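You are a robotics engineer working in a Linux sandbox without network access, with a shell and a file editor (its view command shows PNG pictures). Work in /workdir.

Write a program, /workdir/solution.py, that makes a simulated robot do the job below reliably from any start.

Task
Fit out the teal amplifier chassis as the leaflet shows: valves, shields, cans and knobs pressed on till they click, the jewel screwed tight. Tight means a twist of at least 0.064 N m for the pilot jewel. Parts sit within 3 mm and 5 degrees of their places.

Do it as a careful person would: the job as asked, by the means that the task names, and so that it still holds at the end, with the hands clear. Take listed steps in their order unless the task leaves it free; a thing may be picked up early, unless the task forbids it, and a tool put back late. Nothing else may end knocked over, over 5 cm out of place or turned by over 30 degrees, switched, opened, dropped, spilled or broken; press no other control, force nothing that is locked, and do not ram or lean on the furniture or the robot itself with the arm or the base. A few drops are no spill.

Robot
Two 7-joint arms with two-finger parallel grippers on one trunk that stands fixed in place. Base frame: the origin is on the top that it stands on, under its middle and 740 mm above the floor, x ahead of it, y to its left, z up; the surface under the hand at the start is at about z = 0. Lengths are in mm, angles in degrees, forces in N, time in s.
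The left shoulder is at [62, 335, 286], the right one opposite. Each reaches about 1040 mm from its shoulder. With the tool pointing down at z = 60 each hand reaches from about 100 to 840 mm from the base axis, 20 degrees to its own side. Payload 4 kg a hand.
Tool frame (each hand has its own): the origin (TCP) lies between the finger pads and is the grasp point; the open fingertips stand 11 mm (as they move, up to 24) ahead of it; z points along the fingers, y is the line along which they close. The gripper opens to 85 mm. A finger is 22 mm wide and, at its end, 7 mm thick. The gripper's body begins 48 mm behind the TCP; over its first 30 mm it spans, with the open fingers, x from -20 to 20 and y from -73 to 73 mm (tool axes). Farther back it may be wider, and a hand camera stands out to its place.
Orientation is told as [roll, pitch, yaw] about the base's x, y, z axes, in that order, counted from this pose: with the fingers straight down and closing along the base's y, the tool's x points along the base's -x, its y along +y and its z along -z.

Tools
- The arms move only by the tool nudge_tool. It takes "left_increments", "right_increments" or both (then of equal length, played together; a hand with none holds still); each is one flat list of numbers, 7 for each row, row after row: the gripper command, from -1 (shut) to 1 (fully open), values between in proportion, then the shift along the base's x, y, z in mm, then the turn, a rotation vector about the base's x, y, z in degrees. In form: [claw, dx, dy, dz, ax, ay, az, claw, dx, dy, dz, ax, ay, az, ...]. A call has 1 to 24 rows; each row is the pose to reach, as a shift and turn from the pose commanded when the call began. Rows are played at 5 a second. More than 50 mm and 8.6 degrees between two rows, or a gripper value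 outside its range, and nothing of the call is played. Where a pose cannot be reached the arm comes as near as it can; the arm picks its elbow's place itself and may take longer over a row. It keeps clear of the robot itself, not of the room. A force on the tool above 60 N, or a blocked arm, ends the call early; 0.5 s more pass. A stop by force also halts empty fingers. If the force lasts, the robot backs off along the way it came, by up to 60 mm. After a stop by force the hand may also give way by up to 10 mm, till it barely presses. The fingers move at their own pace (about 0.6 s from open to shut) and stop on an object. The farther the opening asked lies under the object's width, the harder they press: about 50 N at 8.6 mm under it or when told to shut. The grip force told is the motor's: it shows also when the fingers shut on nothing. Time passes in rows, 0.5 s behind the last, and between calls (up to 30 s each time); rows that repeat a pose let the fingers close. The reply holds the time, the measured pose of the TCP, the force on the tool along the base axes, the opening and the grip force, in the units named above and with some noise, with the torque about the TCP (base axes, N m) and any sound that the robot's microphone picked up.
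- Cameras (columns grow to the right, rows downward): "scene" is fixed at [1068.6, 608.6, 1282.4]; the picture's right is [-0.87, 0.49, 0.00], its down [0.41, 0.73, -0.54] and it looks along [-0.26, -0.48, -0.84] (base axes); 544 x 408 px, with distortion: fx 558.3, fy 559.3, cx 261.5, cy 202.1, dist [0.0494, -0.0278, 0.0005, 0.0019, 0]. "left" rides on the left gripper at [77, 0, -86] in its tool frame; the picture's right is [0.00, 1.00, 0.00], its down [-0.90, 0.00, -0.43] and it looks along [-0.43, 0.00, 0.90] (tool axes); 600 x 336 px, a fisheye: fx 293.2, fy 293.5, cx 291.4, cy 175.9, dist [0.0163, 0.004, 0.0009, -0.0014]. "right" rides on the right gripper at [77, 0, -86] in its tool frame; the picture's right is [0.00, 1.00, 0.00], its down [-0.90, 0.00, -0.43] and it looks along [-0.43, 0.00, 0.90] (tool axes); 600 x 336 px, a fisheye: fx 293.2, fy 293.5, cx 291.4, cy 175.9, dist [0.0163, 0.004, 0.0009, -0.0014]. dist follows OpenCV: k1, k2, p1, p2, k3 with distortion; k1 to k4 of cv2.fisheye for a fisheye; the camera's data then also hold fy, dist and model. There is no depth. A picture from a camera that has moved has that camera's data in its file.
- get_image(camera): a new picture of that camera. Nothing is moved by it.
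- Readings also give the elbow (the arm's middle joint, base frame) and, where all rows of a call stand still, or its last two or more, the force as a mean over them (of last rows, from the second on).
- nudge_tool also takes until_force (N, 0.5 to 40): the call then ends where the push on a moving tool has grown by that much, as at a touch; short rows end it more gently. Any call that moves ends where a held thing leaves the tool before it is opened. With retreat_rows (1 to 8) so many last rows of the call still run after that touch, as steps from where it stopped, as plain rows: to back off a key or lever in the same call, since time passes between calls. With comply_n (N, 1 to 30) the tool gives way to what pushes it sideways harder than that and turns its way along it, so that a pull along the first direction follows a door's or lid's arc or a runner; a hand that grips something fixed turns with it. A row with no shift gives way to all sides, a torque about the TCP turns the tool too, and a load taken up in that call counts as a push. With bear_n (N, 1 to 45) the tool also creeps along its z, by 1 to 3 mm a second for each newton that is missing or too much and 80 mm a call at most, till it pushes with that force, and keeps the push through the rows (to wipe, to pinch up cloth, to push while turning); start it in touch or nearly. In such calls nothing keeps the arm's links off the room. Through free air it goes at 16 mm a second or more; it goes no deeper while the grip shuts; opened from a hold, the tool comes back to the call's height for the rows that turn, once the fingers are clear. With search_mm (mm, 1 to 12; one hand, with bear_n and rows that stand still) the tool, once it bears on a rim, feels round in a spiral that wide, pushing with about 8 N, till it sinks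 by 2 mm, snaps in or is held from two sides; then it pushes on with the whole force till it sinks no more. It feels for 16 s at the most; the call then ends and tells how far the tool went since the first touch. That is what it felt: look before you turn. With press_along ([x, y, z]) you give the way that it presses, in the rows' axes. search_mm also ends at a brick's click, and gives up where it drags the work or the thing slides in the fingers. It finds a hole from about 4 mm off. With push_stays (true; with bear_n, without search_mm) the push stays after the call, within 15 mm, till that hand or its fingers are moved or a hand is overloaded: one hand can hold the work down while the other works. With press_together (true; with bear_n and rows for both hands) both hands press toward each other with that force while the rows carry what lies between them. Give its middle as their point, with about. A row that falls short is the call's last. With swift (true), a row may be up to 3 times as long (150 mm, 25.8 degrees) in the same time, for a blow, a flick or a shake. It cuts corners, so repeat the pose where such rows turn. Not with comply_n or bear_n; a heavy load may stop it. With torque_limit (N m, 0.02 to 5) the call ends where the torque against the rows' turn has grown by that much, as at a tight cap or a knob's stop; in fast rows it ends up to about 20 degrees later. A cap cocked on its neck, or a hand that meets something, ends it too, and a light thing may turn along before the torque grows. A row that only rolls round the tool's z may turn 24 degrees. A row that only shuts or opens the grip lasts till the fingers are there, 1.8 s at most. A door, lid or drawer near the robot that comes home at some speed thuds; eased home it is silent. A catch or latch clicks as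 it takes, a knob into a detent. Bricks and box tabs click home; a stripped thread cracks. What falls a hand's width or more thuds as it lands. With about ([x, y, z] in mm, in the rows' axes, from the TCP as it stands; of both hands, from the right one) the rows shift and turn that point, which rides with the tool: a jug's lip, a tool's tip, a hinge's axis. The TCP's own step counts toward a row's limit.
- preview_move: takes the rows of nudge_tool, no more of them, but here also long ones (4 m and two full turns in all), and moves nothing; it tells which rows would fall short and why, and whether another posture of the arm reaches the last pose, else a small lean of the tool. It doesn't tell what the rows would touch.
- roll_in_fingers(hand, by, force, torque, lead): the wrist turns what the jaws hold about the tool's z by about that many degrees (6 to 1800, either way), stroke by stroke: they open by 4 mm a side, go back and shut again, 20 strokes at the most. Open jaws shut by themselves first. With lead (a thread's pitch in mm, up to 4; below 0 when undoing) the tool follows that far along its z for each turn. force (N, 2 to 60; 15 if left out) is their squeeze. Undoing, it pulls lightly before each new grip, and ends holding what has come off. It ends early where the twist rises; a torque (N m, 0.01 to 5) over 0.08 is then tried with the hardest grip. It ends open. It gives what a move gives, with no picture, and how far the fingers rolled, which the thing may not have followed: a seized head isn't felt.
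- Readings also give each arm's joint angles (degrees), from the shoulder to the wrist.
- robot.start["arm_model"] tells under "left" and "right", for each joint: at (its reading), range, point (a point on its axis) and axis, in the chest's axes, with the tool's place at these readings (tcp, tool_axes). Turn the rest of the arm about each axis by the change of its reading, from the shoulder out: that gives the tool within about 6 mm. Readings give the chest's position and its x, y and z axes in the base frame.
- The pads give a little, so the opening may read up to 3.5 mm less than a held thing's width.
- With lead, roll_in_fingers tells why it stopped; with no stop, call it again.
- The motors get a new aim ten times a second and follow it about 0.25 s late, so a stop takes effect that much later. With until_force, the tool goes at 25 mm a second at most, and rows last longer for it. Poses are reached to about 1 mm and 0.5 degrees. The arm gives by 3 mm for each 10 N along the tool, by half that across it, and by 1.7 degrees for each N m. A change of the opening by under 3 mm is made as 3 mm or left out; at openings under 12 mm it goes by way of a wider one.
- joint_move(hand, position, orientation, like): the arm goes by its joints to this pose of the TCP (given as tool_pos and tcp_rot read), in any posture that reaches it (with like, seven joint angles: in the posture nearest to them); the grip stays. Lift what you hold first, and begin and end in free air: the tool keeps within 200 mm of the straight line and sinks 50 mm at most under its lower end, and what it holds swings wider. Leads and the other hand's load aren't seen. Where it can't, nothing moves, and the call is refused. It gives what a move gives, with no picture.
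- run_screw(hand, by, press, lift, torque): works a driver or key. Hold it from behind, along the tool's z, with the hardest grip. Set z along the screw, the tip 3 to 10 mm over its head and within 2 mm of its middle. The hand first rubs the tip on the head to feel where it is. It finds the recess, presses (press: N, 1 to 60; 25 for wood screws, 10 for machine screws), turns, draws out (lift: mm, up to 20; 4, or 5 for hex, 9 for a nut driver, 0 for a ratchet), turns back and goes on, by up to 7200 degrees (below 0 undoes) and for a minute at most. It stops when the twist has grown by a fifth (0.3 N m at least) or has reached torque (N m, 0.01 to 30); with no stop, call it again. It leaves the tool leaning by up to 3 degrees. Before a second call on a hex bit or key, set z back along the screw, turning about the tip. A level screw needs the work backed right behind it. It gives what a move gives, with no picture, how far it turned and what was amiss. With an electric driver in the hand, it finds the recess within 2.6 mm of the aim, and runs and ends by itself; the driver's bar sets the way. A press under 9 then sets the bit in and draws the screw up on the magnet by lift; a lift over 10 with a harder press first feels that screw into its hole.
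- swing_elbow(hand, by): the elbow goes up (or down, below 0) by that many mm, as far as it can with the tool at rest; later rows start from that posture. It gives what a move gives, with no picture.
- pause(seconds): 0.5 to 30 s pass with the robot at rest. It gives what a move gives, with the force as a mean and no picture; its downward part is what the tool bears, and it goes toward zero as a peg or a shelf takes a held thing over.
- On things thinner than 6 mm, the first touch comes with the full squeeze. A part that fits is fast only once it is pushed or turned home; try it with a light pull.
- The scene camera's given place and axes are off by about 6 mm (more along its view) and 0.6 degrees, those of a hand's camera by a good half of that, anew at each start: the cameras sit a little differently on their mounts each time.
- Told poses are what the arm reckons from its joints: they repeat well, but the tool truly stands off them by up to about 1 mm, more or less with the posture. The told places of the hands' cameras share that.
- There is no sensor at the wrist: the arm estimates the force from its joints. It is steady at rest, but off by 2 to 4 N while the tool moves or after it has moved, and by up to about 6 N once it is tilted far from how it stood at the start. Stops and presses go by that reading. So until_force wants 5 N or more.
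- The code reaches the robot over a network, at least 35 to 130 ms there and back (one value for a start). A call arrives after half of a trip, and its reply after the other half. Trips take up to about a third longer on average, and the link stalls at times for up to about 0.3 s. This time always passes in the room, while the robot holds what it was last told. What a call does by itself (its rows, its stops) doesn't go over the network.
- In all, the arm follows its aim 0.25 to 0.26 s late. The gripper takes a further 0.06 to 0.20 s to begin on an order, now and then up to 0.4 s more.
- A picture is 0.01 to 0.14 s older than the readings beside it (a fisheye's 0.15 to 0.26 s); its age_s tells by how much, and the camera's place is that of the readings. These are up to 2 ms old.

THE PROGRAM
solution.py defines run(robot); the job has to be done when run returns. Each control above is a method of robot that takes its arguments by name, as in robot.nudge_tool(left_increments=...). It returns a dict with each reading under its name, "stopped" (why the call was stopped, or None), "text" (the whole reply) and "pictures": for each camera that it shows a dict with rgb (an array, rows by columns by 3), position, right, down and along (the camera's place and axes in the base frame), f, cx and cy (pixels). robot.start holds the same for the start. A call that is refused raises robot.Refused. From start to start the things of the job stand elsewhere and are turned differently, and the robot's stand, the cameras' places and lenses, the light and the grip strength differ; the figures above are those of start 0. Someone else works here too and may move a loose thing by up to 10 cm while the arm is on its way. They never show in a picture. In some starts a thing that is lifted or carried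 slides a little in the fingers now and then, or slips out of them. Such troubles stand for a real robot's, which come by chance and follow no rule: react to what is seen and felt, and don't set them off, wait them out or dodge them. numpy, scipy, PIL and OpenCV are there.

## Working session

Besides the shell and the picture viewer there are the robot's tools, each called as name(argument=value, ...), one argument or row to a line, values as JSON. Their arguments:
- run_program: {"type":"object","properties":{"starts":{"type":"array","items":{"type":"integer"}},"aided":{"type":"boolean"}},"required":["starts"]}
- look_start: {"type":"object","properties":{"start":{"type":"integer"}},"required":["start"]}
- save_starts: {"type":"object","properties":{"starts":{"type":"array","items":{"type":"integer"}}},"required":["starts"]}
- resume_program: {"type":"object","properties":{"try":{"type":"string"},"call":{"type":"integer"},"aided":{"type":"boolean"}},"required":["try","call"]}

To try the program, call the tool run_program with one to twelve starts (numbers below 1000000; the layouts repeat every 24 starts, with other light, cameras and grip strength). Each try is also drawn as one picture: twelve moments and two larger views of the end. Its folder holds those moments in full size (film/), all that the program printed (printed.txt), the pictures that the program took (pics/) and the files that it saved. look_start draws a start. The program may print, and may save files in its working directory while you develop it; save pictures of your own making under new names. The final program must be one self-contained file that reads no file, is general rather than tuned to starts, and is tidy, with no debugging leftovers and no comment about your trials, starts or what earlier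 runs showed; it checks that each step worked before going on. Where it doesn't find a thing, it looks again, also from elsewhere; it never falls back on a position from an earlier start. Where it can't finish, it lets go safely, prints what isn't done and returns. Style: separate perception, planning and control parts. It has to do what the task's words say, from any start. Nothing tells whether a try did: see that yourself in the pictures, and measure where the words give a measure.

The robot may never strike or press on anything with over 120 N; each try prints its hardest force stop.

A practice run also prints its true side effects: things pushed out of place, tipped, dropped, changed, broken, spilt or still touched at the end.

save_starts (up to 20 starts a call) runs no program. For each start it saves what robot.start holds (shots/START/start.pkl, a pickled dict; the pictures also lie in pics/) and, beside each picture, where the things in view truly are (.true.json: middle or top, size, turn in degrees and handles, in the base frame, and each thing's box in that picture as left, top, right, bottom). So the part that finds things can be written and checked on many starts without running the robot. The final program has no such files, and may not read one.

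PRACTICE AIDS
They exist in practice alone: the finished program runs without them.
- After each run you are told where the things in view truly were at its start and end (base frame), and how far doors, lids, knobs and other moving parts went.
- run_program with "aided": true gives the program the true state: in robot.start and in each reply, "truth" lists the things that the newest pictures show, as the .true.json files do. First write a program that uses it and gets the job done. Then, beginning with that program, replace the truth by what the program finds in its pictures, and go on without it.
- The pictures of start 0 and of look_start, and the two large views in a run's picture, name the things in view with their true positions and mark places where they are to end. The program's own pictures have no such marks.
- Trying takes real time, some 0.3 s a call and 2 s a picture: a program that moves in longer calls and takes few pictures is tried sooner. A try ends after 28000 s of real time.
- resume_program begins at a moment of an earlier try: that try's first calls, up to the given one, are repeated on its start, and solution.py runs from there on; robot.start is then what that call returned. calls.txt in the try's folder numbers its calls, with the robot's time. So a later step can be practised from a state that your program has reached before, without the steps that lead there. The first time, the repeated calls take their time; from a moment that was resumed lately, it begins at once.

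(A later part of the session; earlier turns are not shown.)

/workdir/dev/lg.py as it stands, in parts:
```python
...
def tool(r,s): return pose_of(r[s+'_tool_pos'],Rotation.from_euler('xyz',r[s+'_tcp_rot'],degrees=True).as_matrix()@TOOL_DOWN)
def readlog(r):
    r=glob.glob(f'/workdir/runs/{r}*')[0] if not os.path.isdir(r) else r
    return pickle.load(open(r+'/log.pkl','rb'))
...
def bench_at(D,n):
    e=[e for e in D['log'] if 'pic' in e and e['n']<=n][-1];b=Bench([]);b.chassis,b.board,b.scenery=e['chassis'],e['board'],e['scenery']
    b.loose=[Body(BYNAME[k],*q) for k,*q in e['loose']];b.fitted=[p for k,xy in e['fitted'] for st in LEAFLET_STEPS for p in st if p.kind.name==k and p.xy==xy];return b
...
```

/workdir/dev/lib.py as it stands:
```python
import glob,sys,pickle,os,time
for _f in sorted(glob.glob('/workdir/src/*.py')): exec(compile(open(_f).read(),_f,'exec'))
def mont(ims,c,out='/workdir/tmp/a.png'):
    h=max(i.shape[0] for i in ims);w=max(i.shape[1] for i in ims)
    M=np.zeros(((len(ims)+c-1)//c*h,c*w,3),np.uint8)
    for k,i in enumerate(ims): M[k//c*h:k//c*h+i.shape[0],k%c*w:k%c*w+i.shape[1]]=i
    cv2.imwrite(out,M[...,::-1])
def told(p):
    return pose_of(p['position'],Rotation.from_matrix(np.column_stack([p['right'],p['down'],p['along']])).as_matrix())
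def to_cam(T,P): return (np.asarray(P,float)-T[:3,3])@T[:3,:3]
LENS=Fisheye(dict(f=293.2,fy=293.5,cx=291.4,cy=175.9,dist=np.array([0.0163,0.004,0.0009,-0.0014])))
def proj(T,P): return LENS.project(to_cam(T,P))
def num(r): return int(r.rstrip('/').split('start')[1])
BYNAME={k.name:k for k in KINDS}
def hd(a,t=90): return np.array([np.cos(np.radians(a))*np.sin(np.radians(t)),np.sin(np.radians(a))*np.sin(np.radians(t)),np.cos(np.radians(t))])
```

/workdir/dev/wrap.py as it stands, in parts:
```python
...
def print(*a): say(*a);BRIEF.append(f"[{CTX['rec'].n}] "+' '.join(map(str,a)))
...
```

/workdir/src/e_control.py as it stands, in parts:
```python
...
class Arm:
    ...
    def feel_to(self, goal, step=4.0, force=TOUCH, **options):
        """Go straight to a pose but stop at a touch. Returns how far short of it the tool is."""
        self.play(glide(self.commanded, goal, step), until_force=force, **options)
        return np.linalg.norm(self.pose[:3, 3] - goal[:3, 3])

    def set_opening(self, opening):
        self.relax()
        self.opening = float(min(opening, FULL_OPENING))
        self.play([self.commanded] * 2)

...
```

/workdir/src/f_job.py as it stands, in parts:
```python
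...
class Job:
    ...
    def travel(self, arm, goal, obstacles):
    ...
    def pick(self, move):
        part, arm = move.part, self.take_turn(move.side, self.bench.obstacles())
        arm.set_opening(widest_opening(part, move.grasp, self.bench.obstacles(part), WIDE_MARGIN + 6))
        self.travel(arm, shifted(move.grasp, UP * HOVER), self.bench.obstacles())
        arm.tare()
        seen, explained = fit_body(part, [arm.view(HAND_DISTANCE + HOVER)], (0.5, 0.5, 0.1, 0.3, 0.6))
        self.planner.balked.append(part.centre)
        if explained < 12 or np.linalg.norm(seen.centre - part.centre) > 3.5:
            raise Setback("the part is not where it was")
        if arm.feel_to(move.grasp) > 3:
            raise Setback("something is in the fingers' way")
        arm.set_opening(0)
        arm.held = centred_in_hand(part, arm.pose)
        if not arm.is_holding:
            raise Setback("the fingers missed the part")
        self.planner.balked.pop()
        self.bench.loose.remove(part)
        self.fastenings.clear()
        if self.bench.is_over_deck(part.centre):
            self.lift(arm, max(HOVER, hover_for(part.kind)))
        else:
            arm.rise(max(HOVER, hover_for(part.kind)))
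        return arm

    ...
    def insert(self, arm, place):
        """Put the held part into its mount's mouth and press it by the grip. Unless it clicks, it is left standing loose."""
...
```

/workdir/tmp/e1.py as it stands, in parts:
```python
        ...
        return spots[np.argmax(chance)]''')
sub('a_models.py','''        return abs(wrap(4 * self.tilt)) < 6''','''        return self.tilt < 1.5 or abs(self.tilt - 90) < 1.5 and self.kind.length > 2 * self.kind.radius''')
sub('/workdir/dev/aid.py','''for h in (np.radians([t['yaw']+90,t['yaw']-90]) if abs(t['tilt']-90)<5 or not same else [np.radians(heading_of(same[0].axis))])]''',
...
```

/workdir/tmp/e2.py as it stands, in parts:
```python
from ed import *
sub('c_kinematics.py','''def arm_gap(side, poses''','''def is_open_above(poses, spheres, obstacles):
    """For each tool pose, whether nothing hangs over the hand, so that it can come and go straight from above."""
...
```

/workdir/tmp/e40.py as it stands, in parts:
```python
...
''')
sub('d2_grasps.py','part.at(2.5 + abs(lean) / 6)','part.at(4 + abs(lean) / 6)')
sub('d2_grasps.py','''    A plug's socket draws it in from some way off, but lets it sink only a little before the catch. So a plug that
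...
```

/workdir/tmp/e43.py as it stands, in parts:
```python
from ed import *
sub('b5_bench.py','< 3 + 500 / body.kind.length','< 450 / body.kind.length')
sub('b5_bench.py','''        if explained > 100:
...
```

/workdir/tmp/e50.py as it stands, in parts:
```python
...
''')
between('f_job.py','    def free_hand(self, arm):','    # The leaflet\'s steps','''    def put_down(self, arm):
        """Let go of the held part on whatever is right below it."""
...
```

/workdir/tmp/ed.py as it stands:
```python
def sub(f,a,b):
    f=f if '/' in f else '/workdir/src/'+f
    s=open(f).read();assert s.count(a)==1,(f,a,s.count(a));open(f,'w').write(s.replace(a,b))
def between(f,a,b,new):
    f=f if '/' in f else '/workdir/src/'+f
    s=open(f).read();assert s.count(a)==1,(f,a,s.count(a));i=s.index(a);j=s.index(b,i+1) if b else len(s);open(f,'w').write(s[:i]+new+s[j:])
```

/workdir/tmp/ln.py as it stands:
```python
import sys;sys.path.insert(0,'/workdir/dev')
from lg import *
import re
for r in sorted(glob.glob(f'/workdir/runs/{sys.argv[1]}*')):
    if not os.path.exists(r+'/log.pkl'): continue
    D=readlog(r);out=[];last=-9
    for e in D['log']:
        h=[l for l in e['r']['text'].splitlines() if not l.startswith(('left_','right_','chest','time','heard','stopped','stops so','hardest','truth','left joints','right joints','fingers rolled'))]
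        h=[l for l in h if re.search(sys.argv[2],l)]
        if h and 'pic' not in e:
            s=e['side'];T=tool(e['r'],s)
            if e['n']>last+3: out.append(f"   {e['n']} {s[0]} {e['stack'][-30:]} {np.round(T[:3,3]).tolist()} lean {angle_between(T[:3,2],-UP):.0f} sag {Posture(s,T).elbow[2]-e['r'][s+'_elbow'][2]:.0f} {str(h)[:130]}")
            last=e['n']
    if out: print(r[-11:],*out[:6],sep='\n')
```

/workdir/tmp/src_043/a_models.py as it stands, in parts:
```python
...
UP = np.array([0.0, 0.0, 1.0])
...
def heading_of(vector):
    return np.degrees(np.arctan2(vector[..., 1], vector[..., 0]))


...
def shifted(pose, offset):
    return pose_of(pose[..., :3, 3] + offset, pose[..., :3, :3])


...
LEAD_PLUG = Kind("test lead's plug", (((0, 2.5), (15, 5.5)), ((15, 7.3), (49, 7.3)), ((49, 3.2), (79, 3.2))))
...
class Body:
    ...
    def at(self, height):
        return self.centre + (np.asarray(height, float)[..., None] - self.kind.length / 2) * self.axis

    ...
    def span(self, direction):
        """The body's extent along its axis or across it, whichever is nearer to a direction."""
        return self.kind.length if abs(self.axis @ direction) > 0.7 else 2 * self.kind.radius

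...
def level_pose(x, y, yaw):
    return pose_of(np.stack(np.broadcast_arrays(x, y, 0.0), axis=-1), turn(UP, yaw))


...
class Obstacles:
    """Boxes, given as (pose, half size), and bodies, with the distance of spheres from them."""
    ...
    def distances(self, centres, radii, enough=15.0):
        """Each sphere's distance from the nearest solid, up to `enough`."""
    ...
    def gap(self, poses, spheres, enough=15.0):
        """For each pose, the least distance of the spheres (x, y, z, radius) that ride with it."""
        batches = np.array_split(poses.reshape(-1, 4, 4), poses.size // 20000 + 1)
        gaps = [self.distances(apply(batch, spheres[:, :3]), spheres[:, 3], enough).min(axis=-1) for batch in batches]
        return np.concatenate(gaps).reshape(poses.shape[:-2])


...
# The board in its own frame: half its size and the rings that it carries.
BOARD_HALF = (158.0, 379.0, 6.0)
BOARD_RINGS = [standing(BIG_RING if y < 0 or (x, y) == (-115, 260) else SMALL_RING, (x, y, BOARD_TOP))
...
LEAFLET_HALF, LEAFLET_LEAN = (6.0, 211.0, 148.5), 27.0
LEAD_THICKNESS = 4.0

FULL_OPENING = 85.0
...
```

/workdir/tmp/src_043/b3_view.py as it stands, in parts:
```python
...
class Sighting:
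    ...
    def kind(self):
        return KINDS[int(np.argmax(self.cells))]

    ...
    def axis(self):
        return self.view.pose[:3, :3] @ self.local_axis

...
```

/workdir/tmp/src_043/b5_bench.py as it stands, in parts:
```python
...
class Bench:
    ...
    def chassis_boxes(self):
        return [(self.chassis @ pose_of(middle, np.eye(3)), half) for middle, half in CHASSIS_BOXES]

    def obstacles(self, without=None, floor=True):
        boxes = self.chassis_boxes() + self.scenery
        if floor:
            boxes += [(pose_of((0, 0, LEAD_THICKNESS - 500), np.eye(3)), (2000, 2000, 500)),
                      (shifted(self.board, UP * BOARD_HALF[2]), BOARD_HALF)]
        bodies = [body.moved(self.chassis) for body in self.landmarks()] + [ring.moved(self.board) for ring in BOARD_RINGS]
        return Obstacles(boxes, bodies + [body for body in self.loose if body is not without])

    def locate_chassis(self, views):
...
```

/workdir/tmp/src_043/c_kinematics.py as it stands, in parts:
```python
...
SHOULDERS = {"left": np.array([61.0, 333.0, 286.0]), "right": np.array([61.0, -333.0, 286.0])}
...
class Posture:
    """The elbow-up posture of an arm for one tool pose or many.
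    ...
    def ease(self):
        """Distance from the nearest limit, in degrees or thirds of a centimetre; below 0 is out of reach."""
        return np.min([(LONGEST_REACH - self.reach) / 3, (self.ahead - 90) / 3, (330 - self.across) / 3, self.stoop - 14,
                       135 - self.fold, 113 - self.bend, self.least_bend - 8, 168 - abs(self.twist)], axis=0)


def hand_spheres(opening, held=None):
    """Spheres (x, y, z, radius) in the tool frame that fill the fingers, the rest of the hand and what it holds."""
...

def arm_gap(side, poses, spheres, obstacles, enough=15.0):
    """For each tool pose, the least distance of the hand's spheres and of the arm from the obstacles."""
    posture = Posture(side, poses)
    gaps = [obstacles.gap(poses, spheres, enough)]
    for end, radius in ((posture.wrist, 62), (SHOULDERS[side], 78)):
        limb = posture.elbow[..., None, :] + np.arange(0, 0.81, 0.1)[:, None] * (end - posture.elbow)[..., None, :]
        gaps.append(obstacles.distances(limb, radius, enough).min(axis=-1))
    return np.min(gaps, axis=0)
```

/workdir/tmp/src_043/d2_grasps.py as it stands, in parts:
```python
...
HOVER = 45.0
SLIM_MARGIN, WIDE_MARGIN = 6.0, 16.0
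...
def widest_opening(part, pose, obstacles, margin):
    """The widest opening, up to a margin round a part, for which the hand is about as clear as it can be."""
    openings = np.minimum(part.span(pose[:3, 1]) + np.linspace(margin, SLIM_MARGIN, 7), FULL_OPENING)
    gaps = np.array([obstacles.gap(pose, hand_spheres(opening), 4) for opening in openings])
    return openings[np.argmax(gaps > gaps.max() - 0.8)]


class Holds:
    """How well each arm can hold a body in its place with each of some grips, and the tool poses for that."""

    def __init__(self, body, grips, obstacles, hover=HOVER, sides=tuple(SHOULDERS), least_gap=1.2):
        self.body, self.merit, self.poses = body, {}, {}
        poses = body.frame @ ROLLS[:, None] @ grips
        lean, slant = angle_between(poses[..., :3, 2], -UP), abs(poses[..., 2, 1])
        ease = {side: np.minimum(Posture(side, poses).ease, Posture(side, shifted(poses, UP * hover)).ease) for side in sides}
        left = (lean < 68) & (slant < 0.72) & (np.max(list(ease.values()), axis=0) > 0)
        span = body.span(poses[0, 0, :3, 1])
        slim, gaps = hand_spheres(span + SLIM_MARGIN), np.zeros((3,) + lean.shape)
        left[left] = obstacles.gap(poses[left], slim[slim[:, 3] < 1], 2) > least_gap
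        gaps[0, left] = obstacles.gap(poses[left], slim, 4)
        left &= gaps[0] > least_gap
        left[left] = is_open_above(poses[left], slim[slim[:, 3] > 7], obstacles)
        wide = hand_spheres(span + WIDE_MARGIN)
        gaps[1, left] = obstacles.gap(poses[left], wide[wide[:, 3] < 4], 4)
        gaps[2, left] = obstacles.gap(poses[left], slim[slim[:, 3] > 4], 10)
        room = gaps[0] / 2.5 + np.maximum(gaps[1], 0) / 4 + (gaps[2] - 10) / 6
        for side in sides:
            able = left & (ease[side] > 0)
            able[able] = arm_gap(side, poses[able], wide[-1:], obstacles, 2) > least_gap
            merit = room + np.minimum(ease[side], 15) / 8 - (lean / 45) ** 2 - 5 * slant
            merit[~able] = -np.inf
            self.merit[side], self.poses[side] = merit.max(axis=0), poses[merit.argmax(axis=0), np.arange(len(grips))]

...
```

```bash
cd /workdir/dev; cat > ../tmp/fa.py <<'E'
import sys;sys.path.insert(0,'/workdir/dev')
from lg import *
D=readlog(sys.argv[1]);n=int(sys.argv[2])
e=D['log'][n-1];s=e['side'];T=tool(e['r'],s);b=bench_at(D,n);P=Posture(s,T);E=np.array(e['r'][s+'_elbow'])
print('elbow',E,'plan',P.elbow.round(),'wrist',P.wrist.round(),'gap',arm_gap(s,T,hand_spheres(50),b.obstacles(),60))
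O=b.obstacles()
for nm,el in(('true',E),('plan',P.elbow)):
    L=el+np.linspace(0,1,11)[:,None]*(P.wrist-el);print(nm,'forearm',O.distances(L,0,200).round())
    L=el+np.linspace(0,1,11)[:,None]*(SHOULDERS[s]-el);print(nm,'upper',O.distances(L,0,200).round())
    L=T[:3,3]+np.linspace(0,1,11)[:,None]*(P.wrist-T[:3,3]);print(nm,'hand',O.distances(L,0,200).round())
print(b.scenery[0][0][:3,3].round(),heading_of(b.scenery[0][0][:3,0]),b.chassis[:3,3].round())
E
python3 ../tmp/fa.py 043_start95 692;python3 ../tmp/ln.py 04 leant | cut -c1-220; python3 ../tmp/ln.py 033 leant | cut -c1-220; python3 lg.py 043_start95 701 706 t | cut -c1-250
```

```text
elbow [215.2 -55.9 348. ] plan [267. -26. 360.] wrist [ 401. -259.  197.] gap 5.825108
true forearm [ 93.  70.  50.  40.  45.  58.  70.  82.  96. 101.  85.]
true upper [ 93.  98. 107. 120. 135. 152. 170. 189. 200. 200. 200.]
true hand [  2.  32.  49.  65.  82.  96. 111. 103.  92.  87.  85.]
plan forearm [ 93.  78.  69.  68.  74.  81.  89.  97. 104. 106.  85.]
plan upper [ 93.  89.  92. 100. 115. 133. 154. 176. 200. 200. 200.]
plan hand [  2.  32.  49.  65.  82.  96. 111. 103.  92.  87.  85.]
[335.  15. 132.] -9.0 [628.  27.   0.]
043_start95
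   692 l pick [670.0, -262.0, 43.0] lean 60 sag 12 ['the left forearm leant on something, up to 14 N']
701 l pick t1420 [677.2, -211.1, 112.0] [33, -17, -144] rows 2 miss [0.0, 0.0, 0.0] 0.1 model [688, -34, 50, -57] J [25, 68, -24, 41, -6, 48, -68] F [1, 2, 0] w 53.2  
    ["left joints allow a turn about the tool's z of: [260.0, -120.0]"]
702 l travel t1424 [674.2, -259.5, 84.8] [0, 60, 179] rows 17 miss [0.2, 0.3, -0.1] 0.5 model [684, 73, 51, -104] J [71, 78, 38, 46, 31, 37, -92] F [0, 0, 3] w 53.2  
    ["left joints allow a turn about the tool's z of: [280.0, -110.0]"]
703 l travel t1426 [674.0, -260.0, 85.1] [0, 60, 179]  J [65, 75, 19, 45, 55, 43, -101] F [-2, 1, 2] w 53.2 {'hand': 'left', 'by': 21.932778738582385} 
    []
704 l PIC pick
705 l pick t1429 [674.1, -259.9, 39.6] [0, 60, 180] rows 12 miss [0.1, -0.1, -0.3] 0.3 model [689, 75, 50, -108] J [66, 80, 20, 42, 54, 43, -103] F [-1, 0, 2] w 53.2 {'until_force': 8.0} 
    ["left joints allow a turn about the tool's z of: [280.0, -80.0]"]
706 l pick t1430 [674.0, -259.9, 39.6] [0, 60, 180] rows 2 miss [-0.1, 0.0, 0.0] 0.0 model [690, 75, 50, -108] J [66, 80, 20, 42, 54, 43, -103] F [-2, 0, 2] w 30.4  
    ["left joints allow a turn about the tool's z of: [280.0, -80.0]"]
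```

```bash
cd /workdir/dev; cat > ../tmp/el.py <<'E'
import sys;sys.path.insert(0,'/workdir/dev')
from lg import *
A=[];B=[];N=[]
for r in sorted(glob.glob('/workdir/runs/043*')):
    D=readlog(r);b=None;prev={};near=[]
    for e in D['log']:
        if 'pic' in e:
            if e['chassis'] is not None and e['board'] is not None: b=Obstacles(e['scenery']+bench_at({'log':[e]},e['n']).chassis_boxes())
            continue
        s=e['side'];T=tool(e['r'],s);P=Posture(s,T);E=np.array(e['r'][s+'_elbow']);v=(P.elbow[2]-E[2],np.linalg.norm(P.elbow-E))
        if e['name']=='swing_elbow': A.append((*prev[s],*v,e['k']['by']))
        else: B.append(v)
        prev[s]=v
        if b:
            g=[min(b.distances(el+np.arange(0,.81,.1)[:,None]*(end-el),rad,100).min() for end,rad in((P.wrist,62),(SHOULDERS[s],78))) for el in(E,P.elbow)]
            N.append(g)
            if g[0]<3: near.append((e['n'],s[0],e['stack'].split('>')[0],*np.round(g).astype(int).tolist(),round(v[0]),round(v[1])))
    print(r[-5:],near[:6])
A,B,N=map(np.array,(A,B,N));q=[5,25,50,75,95,99]
print(len(A),'after swing: sag',np.percentile(A[:,2],q).round(),'stray',np.percentile(A[:,3],q).round())
print(len(B),'other: sag',np.percentile(B[:,0],q).round(),'stray',np.percentile(B[:,1],q).round())
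print('plan gap <10,20,30,40',[(N[:,1]<k).mean().round(3) for k in(10,20,30,40)])
E
python3 ../tmp/el.py
```

```text
rt100 [(402, 'l', 'insert', 3, 14, 9, 70), (403, 'l', 'insert', 3, 14, 9, 70), (561, 'r', 'insert', 2, 16, 15, 90), (562, 'r', 'insert', 0, 15, 16, 91), (563, 'r', 'insert', 0, 15, 17, 90), (564, 'r', 'insert', -4, 11, 16, 91)]
rt101 [(420, 'l', 'insert', 3, 8, 6, 58), (421, 'l', 'insert', 3, 8, 6, 59), (437, 'l', 'insert', 3, 8, 6, 56), (438, 'l', 'insert', 2, 7, 6, 56), (439, 'l', 'insert', 2, 7, 6, 57), (572, 'l', 'insert', 2, -1, 0, 17)]
art90 [(424, 'l', 'pick', -3, 4, 10, 57), (425, 'l', 'pick', -4, 3, 10, 59)]Traceback (most recent call last):
  File "/workdir/dev/../tmp/el.py", line 11, in <module>
    if e['name']=='swing_elbow': A.append((*prev[s],*v,e['k']['by']))
                                            ~~~~^^^
KeyError: 'right'
```

```bash
cd /workdir/dev; sed -i 's/prev={}/prev=dict(left=(0,0),right=(0,0))/; s/print(r\[-5:\],near\[:6\])/print(r[-5:],len(near),sorted(near,key=lambda q:q[3])[:2])/' ../tmp/el.py; python3 ../tmp/el.py
```

```text
rt100 35 [(631, 'r', 'insert', -27, -10, 9, 56), (632, 'r', 'insert', -27, -10, 9, 56)]
rt101 8 [(438, 'l', 'insert', 2, 7, 6, 56), (439, 'l', 'insert', 2, 7, 6, 57)]
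art90 2 [(425, 'l', 'pick', -4, 3, 10, 59), (424, 'l', 'pick', -3, 4, 10, 57)]
art91 0 []
art92 29 [(368, 'l', 'insert', -14, 0, 11, 69), (369, 'l', 'insert', -14, -1, 11, 69)]
art93 3 [(477, 'l', 'pick', -3, 23, 26, 66), (481, 'l', 'pick', -1, 10, 6, 31)]
art94 0 []
art95 5 [(692, 'l', 'pick', -22, 6, 12, 61), (693, 'l', 'recover', -22, 6, 12, 63)]
art96 47 [(719, 'l', 'insert', -5, 4, 5, 54), (720, 'l', 'insert', -5, 4, 5, 54)]
art97 22 [(161, 'l', 'insert', -13, 0, 9, 55), (162, 'l', 'insert', -12, 0, 7, 53)]
art98 37 [(802, 'l', 'fasten', 1, 2, 5, 18), (814, 'l', 'fasten', 1, 2, 4, 17)]
art99 3 [(291, 'l', 'pick', -4, 2, 6, 35), (292, 'l', 'pick', -4, 2, 6, 36)]
795 after swing: sag [ 3.  4.  5.  6.  7. 13.] stray [28. 39. 45. 51. 60. 64.]
9360 other: sag [-0.  2.  5.  9. 23. 44.] stray [  4.  20.  42.  60. 102. 152.]
plan gap <10,20,30,40 [np.float64(0.032), np.float64(0.066), np.float64(0.097), np.float64(0.156)]
```

```bash
cd /workdir; grep -n "PICK.*knob\|slipped\|touched" runs/043_start92/trace.txt | cut -c1-200; cat tmp/t3.py | head -50; cat dev/pv.py
```

```text
87:[803 t1539] PICK left control knob [697.0, 159.0, 22.0] err [-1.1, 0.3, -0.0] tilt 0/0 sure 3.5 lean 0 grip 0 merit 13.0 -> SEAT
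92:[835 t1592] PICK right control knob [672.0, -465.0, 10.0] err [-0.2, -1.1, -0.0] tilt 0/0 sure 2.7 lean 0 grip 0 merit 12.5 -> SEAT
97:[874 t1661] PICK left control knob [633.0, 364.0, 10.0] err [-0.5, 0.5, 0.0] tilt 0/0 sure 3.2 lean 0 grip 0 merit 12.5 -> SEAT
102:[915 t1733] PICK right control knob [766.0, -269.0, 10.0] err [-0.6, -1.1, 0.0] tilt 0/0 sure 3.4 lean 15 grip 15 merit 11.4 -> SEAT
import sys;sys.path.insert(0,'/workdir/dev')
from label import *
np.set_printoptions(suppress=True,precision=1,linewidth=180)
S=pickle.load(open('/workdir/tmp/scenes.pkl','rb'));L=pickle.load(open('/workdir/tmp/leaflet.pkl','rb'));MS=pickle.load(open('/workdir/tmp/matshift.pkl','rb'))
runs={num(r):r for r in glob.glob('/workdir/runs/01[0-2]_*')}
def bench_of(n):
    b=Bench([]);b.chassis=pickle.load(open(runs[n]+'/cal.pkl','rb'))['chassis'];mat=np.add((640,10),MS[n]);b.board=level_pose(*mat,0)
    b.scenery=[(level_pose(*L[n][:3])@pose_of(np.zeros(3),turn([0,1,0],-27))@pose_of(UP*148.5,np.eye(3)),LEAFLET_HALF),(pose_of([285+MS[n][0],-415+MS[n][1],60],np.eye(3)),(125,105,90))]
    b.loose=[Body(BYNAME[k],np.array(p,float),a) for k,p,a,_ in S[n]]+[q for q in fixed_bodies(b.chassis,mat) if q.kind is LEAD_PLUG]
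    return b
if __name__=='__main__':
  print([len(grips_of(k)[0]) for k in PART_KINDS])
  for n in map(int,sys.argv[1:]):
    b=bench_of(n);P=Planner(b);t=time.time();out=[]
    for step in LEAFLET_STEPS:
        for place in step:
            s=place.kind.name.split()[0][:3]+':'
            for it in range(5):
                ms=[m for m in [P.next_move(place,0,[])] if m]
                if not ms:
                    s+='FAIL'+str([(p.centre.round().tolist(),int(p.tilt)) for p in b.loose if p.kind is place.kind]);b.loose.remove([p for p in b.loose if p.kind is place.kind][0]);break
                m=max(ms,key=lambda m:m.merit);b.loose.remove(m.part)
                g=np.linalg.inv(m.part.frame)@m.grasp
                s+=f"{m.side[0]}{int(angle_between(m.grasp[:3,2],-UP)+.5)}/{int(angle_between(g[:3,2],-UP)+.5)}({m.merit:.0f}){'' if m.final else 'U' if m.goal.tilt<1 else 'L'}"
                if m.final: break
                b.loose.append(m.goal)
            b.fitted.append(place);out.append(s)
    print(n,int(time.time()-t),' '.join(out),flush=True)
"""pv.py run n n n ...: montage of recorded pictures with the net's outlines"""
from lg import *
from label import PAL
def view_of(e,dist):
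    return View(dict(e['pic'],rgb=rgb_of(e)),Camera(e['mount']),e['width'],dist)
def dist_of(e):
    s=e['stack'];return 135 if 'check_held' in s else 180 if s.endswith('pick') else 385 if 'survey' in s else 195
if __name__=='__main__':
    D=readlog(sys.argv[1]);ims=[]
    for n in sys.argv[2:]:
        raw=n.endswith('r');e=[e for e in D['log'] if 'pic' in e and e['n']<=int(n.rstrip('r'))][-1];im=rgb_of(e).copy()
        if not raw:
            v=view_of(e,dist_of(e));c=cv2.resize(v.percent,(600,336)).argmax(-1).astype('u1');ed=(c!=cv2.erode(c,np.ones((3,3))))&(c>0);im[ed]=PAL[c[ed]]
        cv2.putText(im,f"{e['n']} {e['stack']}",(3,12),0,.45,(255,255,0),1);ims.append(im)
    mont(ims,2)
```

```bash
cd /workdir/dev; python3 pv.py 043_start92 833 840 846 848; python3 -c "
from lg import *
D=readlog('043_start92');b=bench_at(D,835)
for q in b.loose:
    if q.kind is LEAD_PLUG: print(q.centre.round(),q.axis.round(2),round(q.sureness,1))
"; python3 lg.py 043_start92 839 844 | cut -c1-170; (timeout 500 python3 ../tmp/t3.py 0 3 4 10 12 20 21 > ../tmp/t3_before.txt; cat ../tmp/t3_before.txt)
```

```text
[ 730. -482.    8.] [ 1.    0.   -0.03] 3.3
[ 731. -511.    7.] [ 1.   -0.01 -0.02] 2.5
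[730. 400.   9.] [ 1.    0.05 -0.03] 3.6
[390. 359.   8.] [1.   0.03 0.01] 3.6
[390. 331.   7.] [1.   0.   0.02] 3.6
[393. 395.   9.] [1. 0. 0.] 3.4
[388. 425.   6.] [ 1.   -0.02  0.04] 3.0
[733. 430.   6.] [ 1.    0.02 -0.02] 2.6
839 r pick t1601 [671.0, -464.6, 31.2] [0, 0, 180] rows 12 miss [-0.8, 0.5, 0.1] 0.0 model [627, 0, 58, -12] J [-10, 58, 6, 64, -6, 58, 16] F [-2, 1, 1] w 48.4 {'until_fo
840 r pick t1603 [671.2, -464.8, 31.6] [0, 0, 180] rows 2 miss [0.2, -0.2, 0.4] 0.1 model [626, 0, 58, -12] J [-10, 58, 6, 64, -6, 58, 16] F [-2, 1, 1] w 22.8  
841 r pick t1604 [671.4, -464.7, 76.5] [0, 0, 180] rows 4 miss [0.2, 0.1, -0.1] 0.0 model [632, 0, 63, -12] J [-10, 55, 6, 62, -6, 64, 16] F [-1, 0, 1] w 22.8  
842 r travel t1610 [511.2, -146.7, 178.4] [0, 0, -36] rows 24 miss [-0.6, 0.1, -0.4] 0.4 model [528, 0, 60, -122] J [3, 35, -31, 88, 19, 62, 106] F [2, 1, -1] w 22.8  
843 r travel t1612 [473.3, -69.1, 192.0] [0, 0, 0] rows 8 miss [0.8, -0.5, 0.4] 0.3 model [534, 0, 62, -147] J [8, 36, -40, 87, 25, 66, 127] F [0, -1, 0] w 22.8  
844 r travel t1613 [472.7, -68.6, 191.7] [0, 0, 0]  J [20, 32, -19, 88, 12, 62, 138] F [-1, 1, -1] w 22.8 {'hand': 'right', 'by': 21.60464334157291} 
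[536, 498, 558, 548, 553, 504, 480]
0 35 rec:r15/90(7)Ll45/45(11) pow:l31/60(11) pow:r33/60(8)Ul30/30(12) sma:l30/60(7) sma:l1/90(5)Lr30/60(9) sma:l0/90(4)Ll60/30(8) val:l30/60(10) val:l30/60(6)Ul0/0(13) val:r33/60(4) cap:r31/60(10) cap:r1/90(6)Ll45/45(9) pil:r0/0(13) con:r0/0(13) con:l0/0(13) con:r5/45(8)Ur15/15(13) con:l48/45(3)Ul15/15(13)
3 22 rec:r46/45(8) pow:l61/45(7)Ur30/30(12) pow:r37/60(6)Ur30/30(12) sma:l30/60(9) sma:l30/60(7) sma:l61/30(9) val:l30/60(11) val:l0/90(7)Lr30/60(11) val:r19/90(5)Lr30/60(9) cap:l31/60(10) cap:r31/60(10) pil:r15/15(8) con:r15/15(13) con:l15/15(13) con:l15/15(13) con:r15/15(11)
4 31 rec:r34/60(7) pow:l0/0(12) pow:r15/90(6)Lr30/60(9) sma:l30/60(9) sma:l41/60(6)Ul15/15(13) sma:l15/75(5)Ll30/60(9) val:l30/60(11) val:l33/60(4) val:r30/60(7) cap:r46/45(7) cap:l34/60(3) pil:r0/0(11) con:r15/15(13) con:l0/0(12) con:r12/45(8)Ur0/0(13) con:l64/105(5)Ll30/60(7)Ul15/15(13)
10 20 rec:r31/60(10) pow:l0/0(13) pow:r31/60(7) sma:l30/60(9) sma:l30/60(6)Ul15/15(13) sma:l0/90(5)Lr30/60(9) val:l30/60(11) val:r45/45(8) val:r33/60(6) cap:r31/60(10) cap:r46/60(7)Ur0/0(13) pil:r0/0(11) con:l0/0(12) con:r15/15(11) con:r10/45(8)Ur0/0(13) con:l48/45(4)Ur30/30(12)
12 26 rec:r31/60(8) pow:l0/0(13) pow:l46/45(8) sma:l30/60(9) sma:l0/90(5)Ll30/60(9) sma:r29/60(3)Ul15/15(13) val:r30/60(9) val:l0/90(6)Ll60/30(10) val:r15/105(5)Ll30/60(9) cap:r1/90(7)Lr30/60(11) cap:r46/60(7)Ur0/0(13) pil:r0/90(1)Lr0/90(5)Lr30/60(5)Ur0/0(13) con:r0/0(13) con:l0/0(13) con:l0/0(13) con:r4/15(10)Ur15/15(13)
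20 19 rec:r14/105(7)Lr30/60(11) pow:r0/0(13) pow:r0/0(12) sma:l30/60(8) sma:l30/60(6) sma:l37/60(5)Ul15/15(13) val:r30/60(10) val:r30/60(5) val:l0/90(6)Lr30/60(10) cap:r34/60(5) cap:r1/90(4)Lr30/60(8) pil:r0/0(13) con:l0/0(13) con:r0/0(12) con:l0/0(12) con:r15/15(11)
21 22 rec:r31/60(10) pow:l0/0(13) pow:r15/90(3)Lr45/45(10) sma:l30/60(8) sma:l45/45(9) sma:l30/60(9) val:r39/60(6)Ur0/0(13) val:l47/60(5)Ul0/0(13) val:l35/60(4)Ul0/0(13) cap:r31/60(10) cap:r30/90(1)Lr0/90(6)Lr45/45(10) pil:r0/0(13) con:r0/0(13) con:l15/15(13) con:l15/15(13) con:r24/60(7)Ur15/15(13)
```

View /workdir/tmp/a.png

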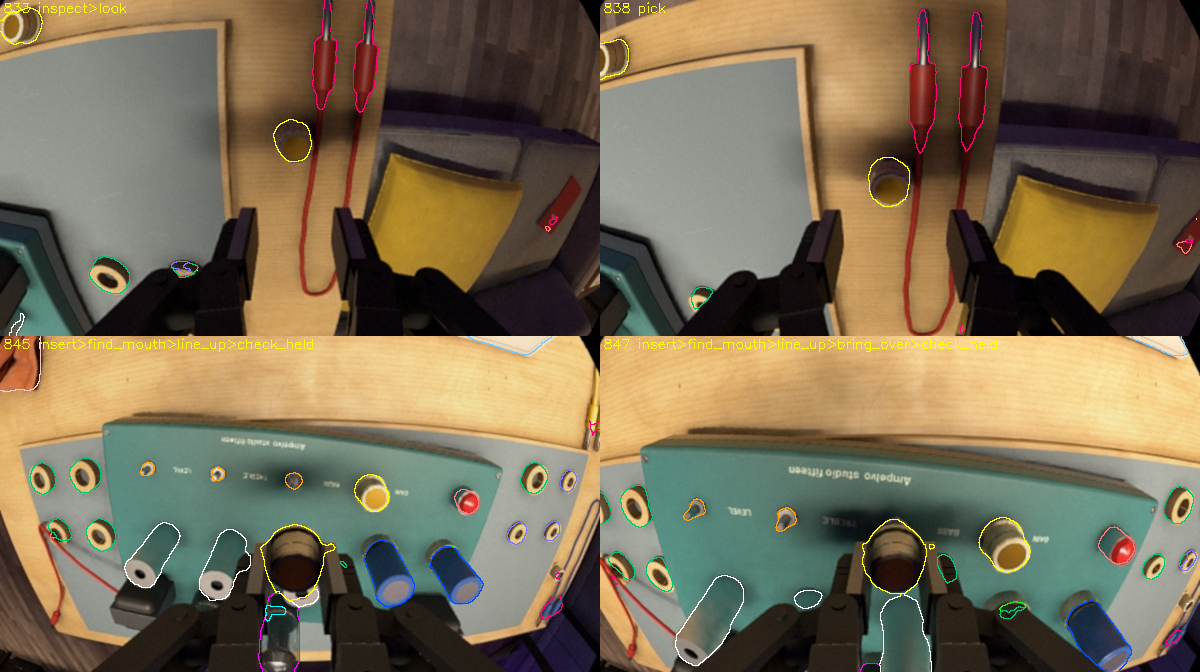

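```bash
cd /workdir && cat > tmp/e51.py <<'E'
from ed import *
sub('a_models.py','BOARD_HALF = (158.0, 379.0, 6.0)','BOARD_HALF = (158.0, 380.0, 6.0)')
sub('a_models.py','LEAD_THICKNESS = 4.0\n','''# A test lead's cable lies flat on the table, but rises toward each plug within a box of this half size.
LEAD_THICKNESS, LEAD_RISE_HALF = 4.0, (27.0, 8.0, 10.0)
''')
sub('b5_bench.py','''                      (shifted(self.board, UP * BOARD_HALF[2]), BOARD_HALF)]
''','''                      (shifted(self.board, UP * BOARD_HALF[2]), BOARD_HALF)]
            boxes += [(level_pose(*plug.at(-25)[:2], heading_of(plug.axis)), LEAD_RISE_HALF)
                      for plug in self.loose if plug.kind is LEAD_PLUG]
''')
between('c_kinematics.py','def arm_gap(',None,'''def limb_gap(side, poses, obstacles, enough=15.0):
    """For each tool pose, the least distance of the forearm and the upper arm from the obstacles."""
    posture, gaps = Posture(side, poses), []
    for end, radius in ((posture.wrist, 62), (SHOULDERS[side], 78)):
        limb = posture.elbow[..., None, :] + np.arange(0, 0.81, 0.1)[:, None] * (end - posture.elbow)[..., None, :]
        gaps.append(obstacles.distances(limb, radius, enough).min(axis=-1))
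    return np.min(gaps, axis=0)


def arm_gap(side, poses, spheres, obstacles):
    """For each tool pose, the least distance of the hand's spheres and of the arm from the obstacles."""
    return np.minimum(obstacles.gap(poses, spheres), limb_gap(side, poses, obstacles))
''')
sub('d2_grasps.py','''            able = left & (ease[side] > 0)
            able[able] = arm_gap(side, poses[able], wide[-1:], obstacles, 2) > least_gap
            merit = room + np.minimum(ease[side], 15) / 8 - (lean / 45) ** 2 - 5 * slant
            merit[~able] = -np.inf
''','''            able, limb_room = left & (ease[side] > 0), np.full(lean.shape, -np.inf)
            limb_room[able] = limb_gap(side, poses[able], obstacles, 30)
            merit = room + (limb_room - 30) / 8 + np.minimum(ease[side], 15) / 8 - (lean / 45) ** 2 - 5 * slant
            merit[limb_room <= least_gap] = -np.inf
''')
sub('d2_grasps.py','''class Holds:''','''def sidestepped(part, grasp, obstacles):
    """A grasp of a part that lies on its side, moved a little along the closing line if that gives a finger more room."""
    if part.tilt < 45 or part.span(grasp[:3, 1]) != 2 * part.kind.radius:
        return grasp
    grasps = shifted(grasp, np.outer((0, -1.3, 1.3), grasp[:3, 1]))
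    gaps = obstacles.gap(grasps, hand_spheres(2 * part.kind.radius + SLIM_MARGIN), 4)
    return grasps[np.argmax(gaps > gaps.max() - 0.6)]


class Holds:''')
sub('f_job.py','''        arm.set_opening(widest_opening(part, move.grasp, self.bench.obstacles(part), WIDE_MARGIN + 6))
        self.travel(arm, shifted(move.grasp, UP * HOVER), self.bench.obstacles())
''','''        grasp = sidestepped(part, move.grasp, self.bench.obstacles(part))
        arm.set_opening(widest_opening(part, grasp, self.bench.obstacles(part), WIDE_MARGIN + 6))
        self.travel(arm, shifted(grasp, UP * HOVER), self.bench.obstacles())
''')
sub('f_job.py','arm.feel_to(move.grasp) > 3','arm.feel_to(grasp) > 3')
E
cd tmp && python3 e51.py && cd ../dev && grep -n "arm_gap" ../src/*.py | cut -c1-150; timeout 570 python3 ../tmp/t3.py 0 3 4 10 12 20 21 9 16 19 2
```

```text
../src/c_kinematics.py:88:def arm_gap(side, poses, spheres, obstacles):
../src/d1_routes.py:51:    needed = arm_gap(side, ends, spheres, obstacles) - 0.5
../src/d1_routes.py:62:        gaps, wanted = arm_gap(side, path, spheres, obstacles), np.minimum((needed + np.maximum(away - 40, 0) / 8).min(axis=1),
../src/d1_routes.py:98:        free = (arm_gap(side, poses[batch], spheres, obstacles) > 13) & (obstacles.distances(target + ends, 0).min(axis=1) > -8
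[536, 498, 558, 548, 553, 504, 480]
0 29 rec:r15/90(7)Ll45/45(11) pow:l31/60(11) pow:r33/60(8)Ul30/30(12) sma:l30/60(7) sma:l1/90(5)Lr30/60(8) sma:l0/90(4)Ll60/30(8) val:l30/60(10) val:l30/60(6)Ul0/0(13) val:r0/90(5)Lr30/60(8) cap:r31/60(10) cap:r1/90(6)Ll45/45(9) pil:r0/0(13) con:l0/0(13) con:r15/15(13) con:r5/45(8)Ur15/15(12) con:l48/45(3)Ul15/15(13)
3 21 rec:r46/45(8) pow:l61/45(7)Ur30/30(12) pow:r37/60(6)Ur30/30(12) sma:l30/60(9) sma:l15/90(5)Lr30/60(9) sma:l30/60(4) val:l30/60(11) val:l0/90(7)Lr30/60(11) val:r19/90(5)Lr30/60(9) cap:r61/30(10) cap:l31/60(10) pil:r15/15(8) con:r15/15(13) con:l15/15(13) con:l15/15(13) con:r15/15(11)
4 26 rec:r34/60(7) pow:l0/0(12) pow:r15/90(6)Lr30/60(9) sma:l30/60(9) sma:l41/60(6)Ul15/15(13) sma:l0/90(5)Ll30/60(9) val:l30/60(11) val:l33/60(4) val:r30/60(7) cap:r61/30(7) cap:r1/90(4)Ll45/45(8) pil:r0/0(11) con:r15/15(13) con:l0/0(12) con:r12/45(8)Ur0/0(13) con:l64/105(4)Ll30/60(7)Ul15/15(13)
10 20 rec:r31/60(10) pow:l0/0(13) pow:r31/60(7) sma:l30/60(9) sma:l0/90(5)Lr30/60(9) sma:l30/60(5)Ul15/15(12) val:l30/60(10) val:r45/45(8) val:r33/60(6) cap:r31/60(10) cap:r46/60(7)Ur0/0(13) pil:r0/0(11) con:l0/0(12) con:r15/15(11) con:r10/45(8)Ur0/0(13) con:l48/45(4)Ur30/30(12)
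12 28 rec:r31/60(8) pow:l0/0(13) pow:l46/45(8) sma:l60/30(9) sma:l0/90(5)Ll45/45(9) sma:r29/60(3)Ul15/15(13) val:r30/60(9) val:l15/75(6)Ll60/30(10) val:r15/105(4)Lr60/30(8) cap:r1/90(7)Lr30/60(11) cap:r46/60(7)Ur0/0(13) pil:r0/90(1)Lr0/90(5)Lr30/60(5)Ur0/0(13) con:r0/0(13) con:l15/15(13) con:l0/0(13) con:r11/0(9)Ur15/15(13)
20 25 rec:r14/105(6)Lr30/60(10) pow:r0/0(13) pow:r30/30(12) sma:l45/45(8) sma:l0/90(5)Ll45/45(9) sma:l37/60(5)Ul15/15(13) val:r30/60(10) val:r30/60(5)Ur0/0(13) val:l0/90(6)Lr30/60(10) cap:r1/90(5)Lr30/60(8) cap:r15/90(6)Lr45/45(9) pil:r0/0(13) con:l0/0(13) con:l0/0(12) con:r15/15(11) con:r15/15(11)
21 23 rec:r31/60(10) pow:l0/0(13) pow:r6/90(1)Lr1/90(5)Ll30/60(8) sma:l30/60(8) sma:l45/45(9) sma:l30/60(9) val:l20/75(5)Ll60/30(9) val:l47/60(5)Ul0/0(13) val:r15/75(5)Lr60/30(8) cap:r31/60(10) cap:r30/90(1)Lr0/90(6)Lr45/45(10) pil:r0/0(13) con:r0/0(13) con:l15/15(13) con:l15/15(13) con:r24/60(7)Ur15/15(13)
9 30 rec:r58/45(7)Ur15/15(13) pow:r31/60(9) pow:l46/60(6)Ul15/15(11) sma:l30/60(8) sma:l0/90(5)Lr45/45(9) sma:l30/60(5)Ul45/45(9) val:l0/90(6)Lr45/45(10) val:l10/90(4)Ll60/30(8) val:r15/75(5)Lr30/60(9) cap:r1/90(7)Ll45/45(11) cap:r1/90(6)Lr30/60(10) pil:r15/15(12) con:l15/15(13) con:l15/15(12) con:r30/30(12) con:r3/90(4)Ll45/45(5)Ur30/30(12)
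16 21 rec:r16/75(7)Ll30/60(11) pow:l34/60(6) pow:r31/60(4) sma:l30/60(9) sma:r45/45(8) sma:l0/90(5)Ll30/60(9) val:l45/45(9) val:l14/60(7)Ul0/0(13) val:l0/90(5)Ll30/60(9) cap:l31/60(11) cap:r14/105(5)Ll30/60(9) pil:r45/45(7) con:l15/15(13) con:l15/15(13) con:l0/0(12) con:r0/0(12)
19 17 rec:r31/60(10) pow:r29/45(8)Ur0/0(12) pow:l17/75(7)Ll30/60(11) sma:l45/45(9) sma:l30/60(8) sma:l30/60(7) val:l30/60(9) val:l42/60(7)Ul0/0(13) val:r30/60(5) cap:l31/60(11) cap:r42/30(9)Ur15/15(13) pil:r0/0(8)Ul30/30(10) con:l15/15(13) con:l0/0(13) con:r0/0(13) con:r15/15(11)
2 24 rec:r34/60(3) pow:l46/45(11) pow:r1/90(7)Ll30/60(11) sma:l30/60(8) sma:l30/60(7) sma:l0/90(1)Ll15/75(5)Ll30/60(9) val:l30/60(8) val:l15/105(6)Ll30/60(10) val:r15/90(5)Ll30/60(11) cap:l34/60(6) cap:r14/105(5)Lr45/45(9) pil:l30/30(10) con:l15/15(13) con:l0/0(13) con:r15/15(13) con:r48/45(4)Ur15/15(13)
```

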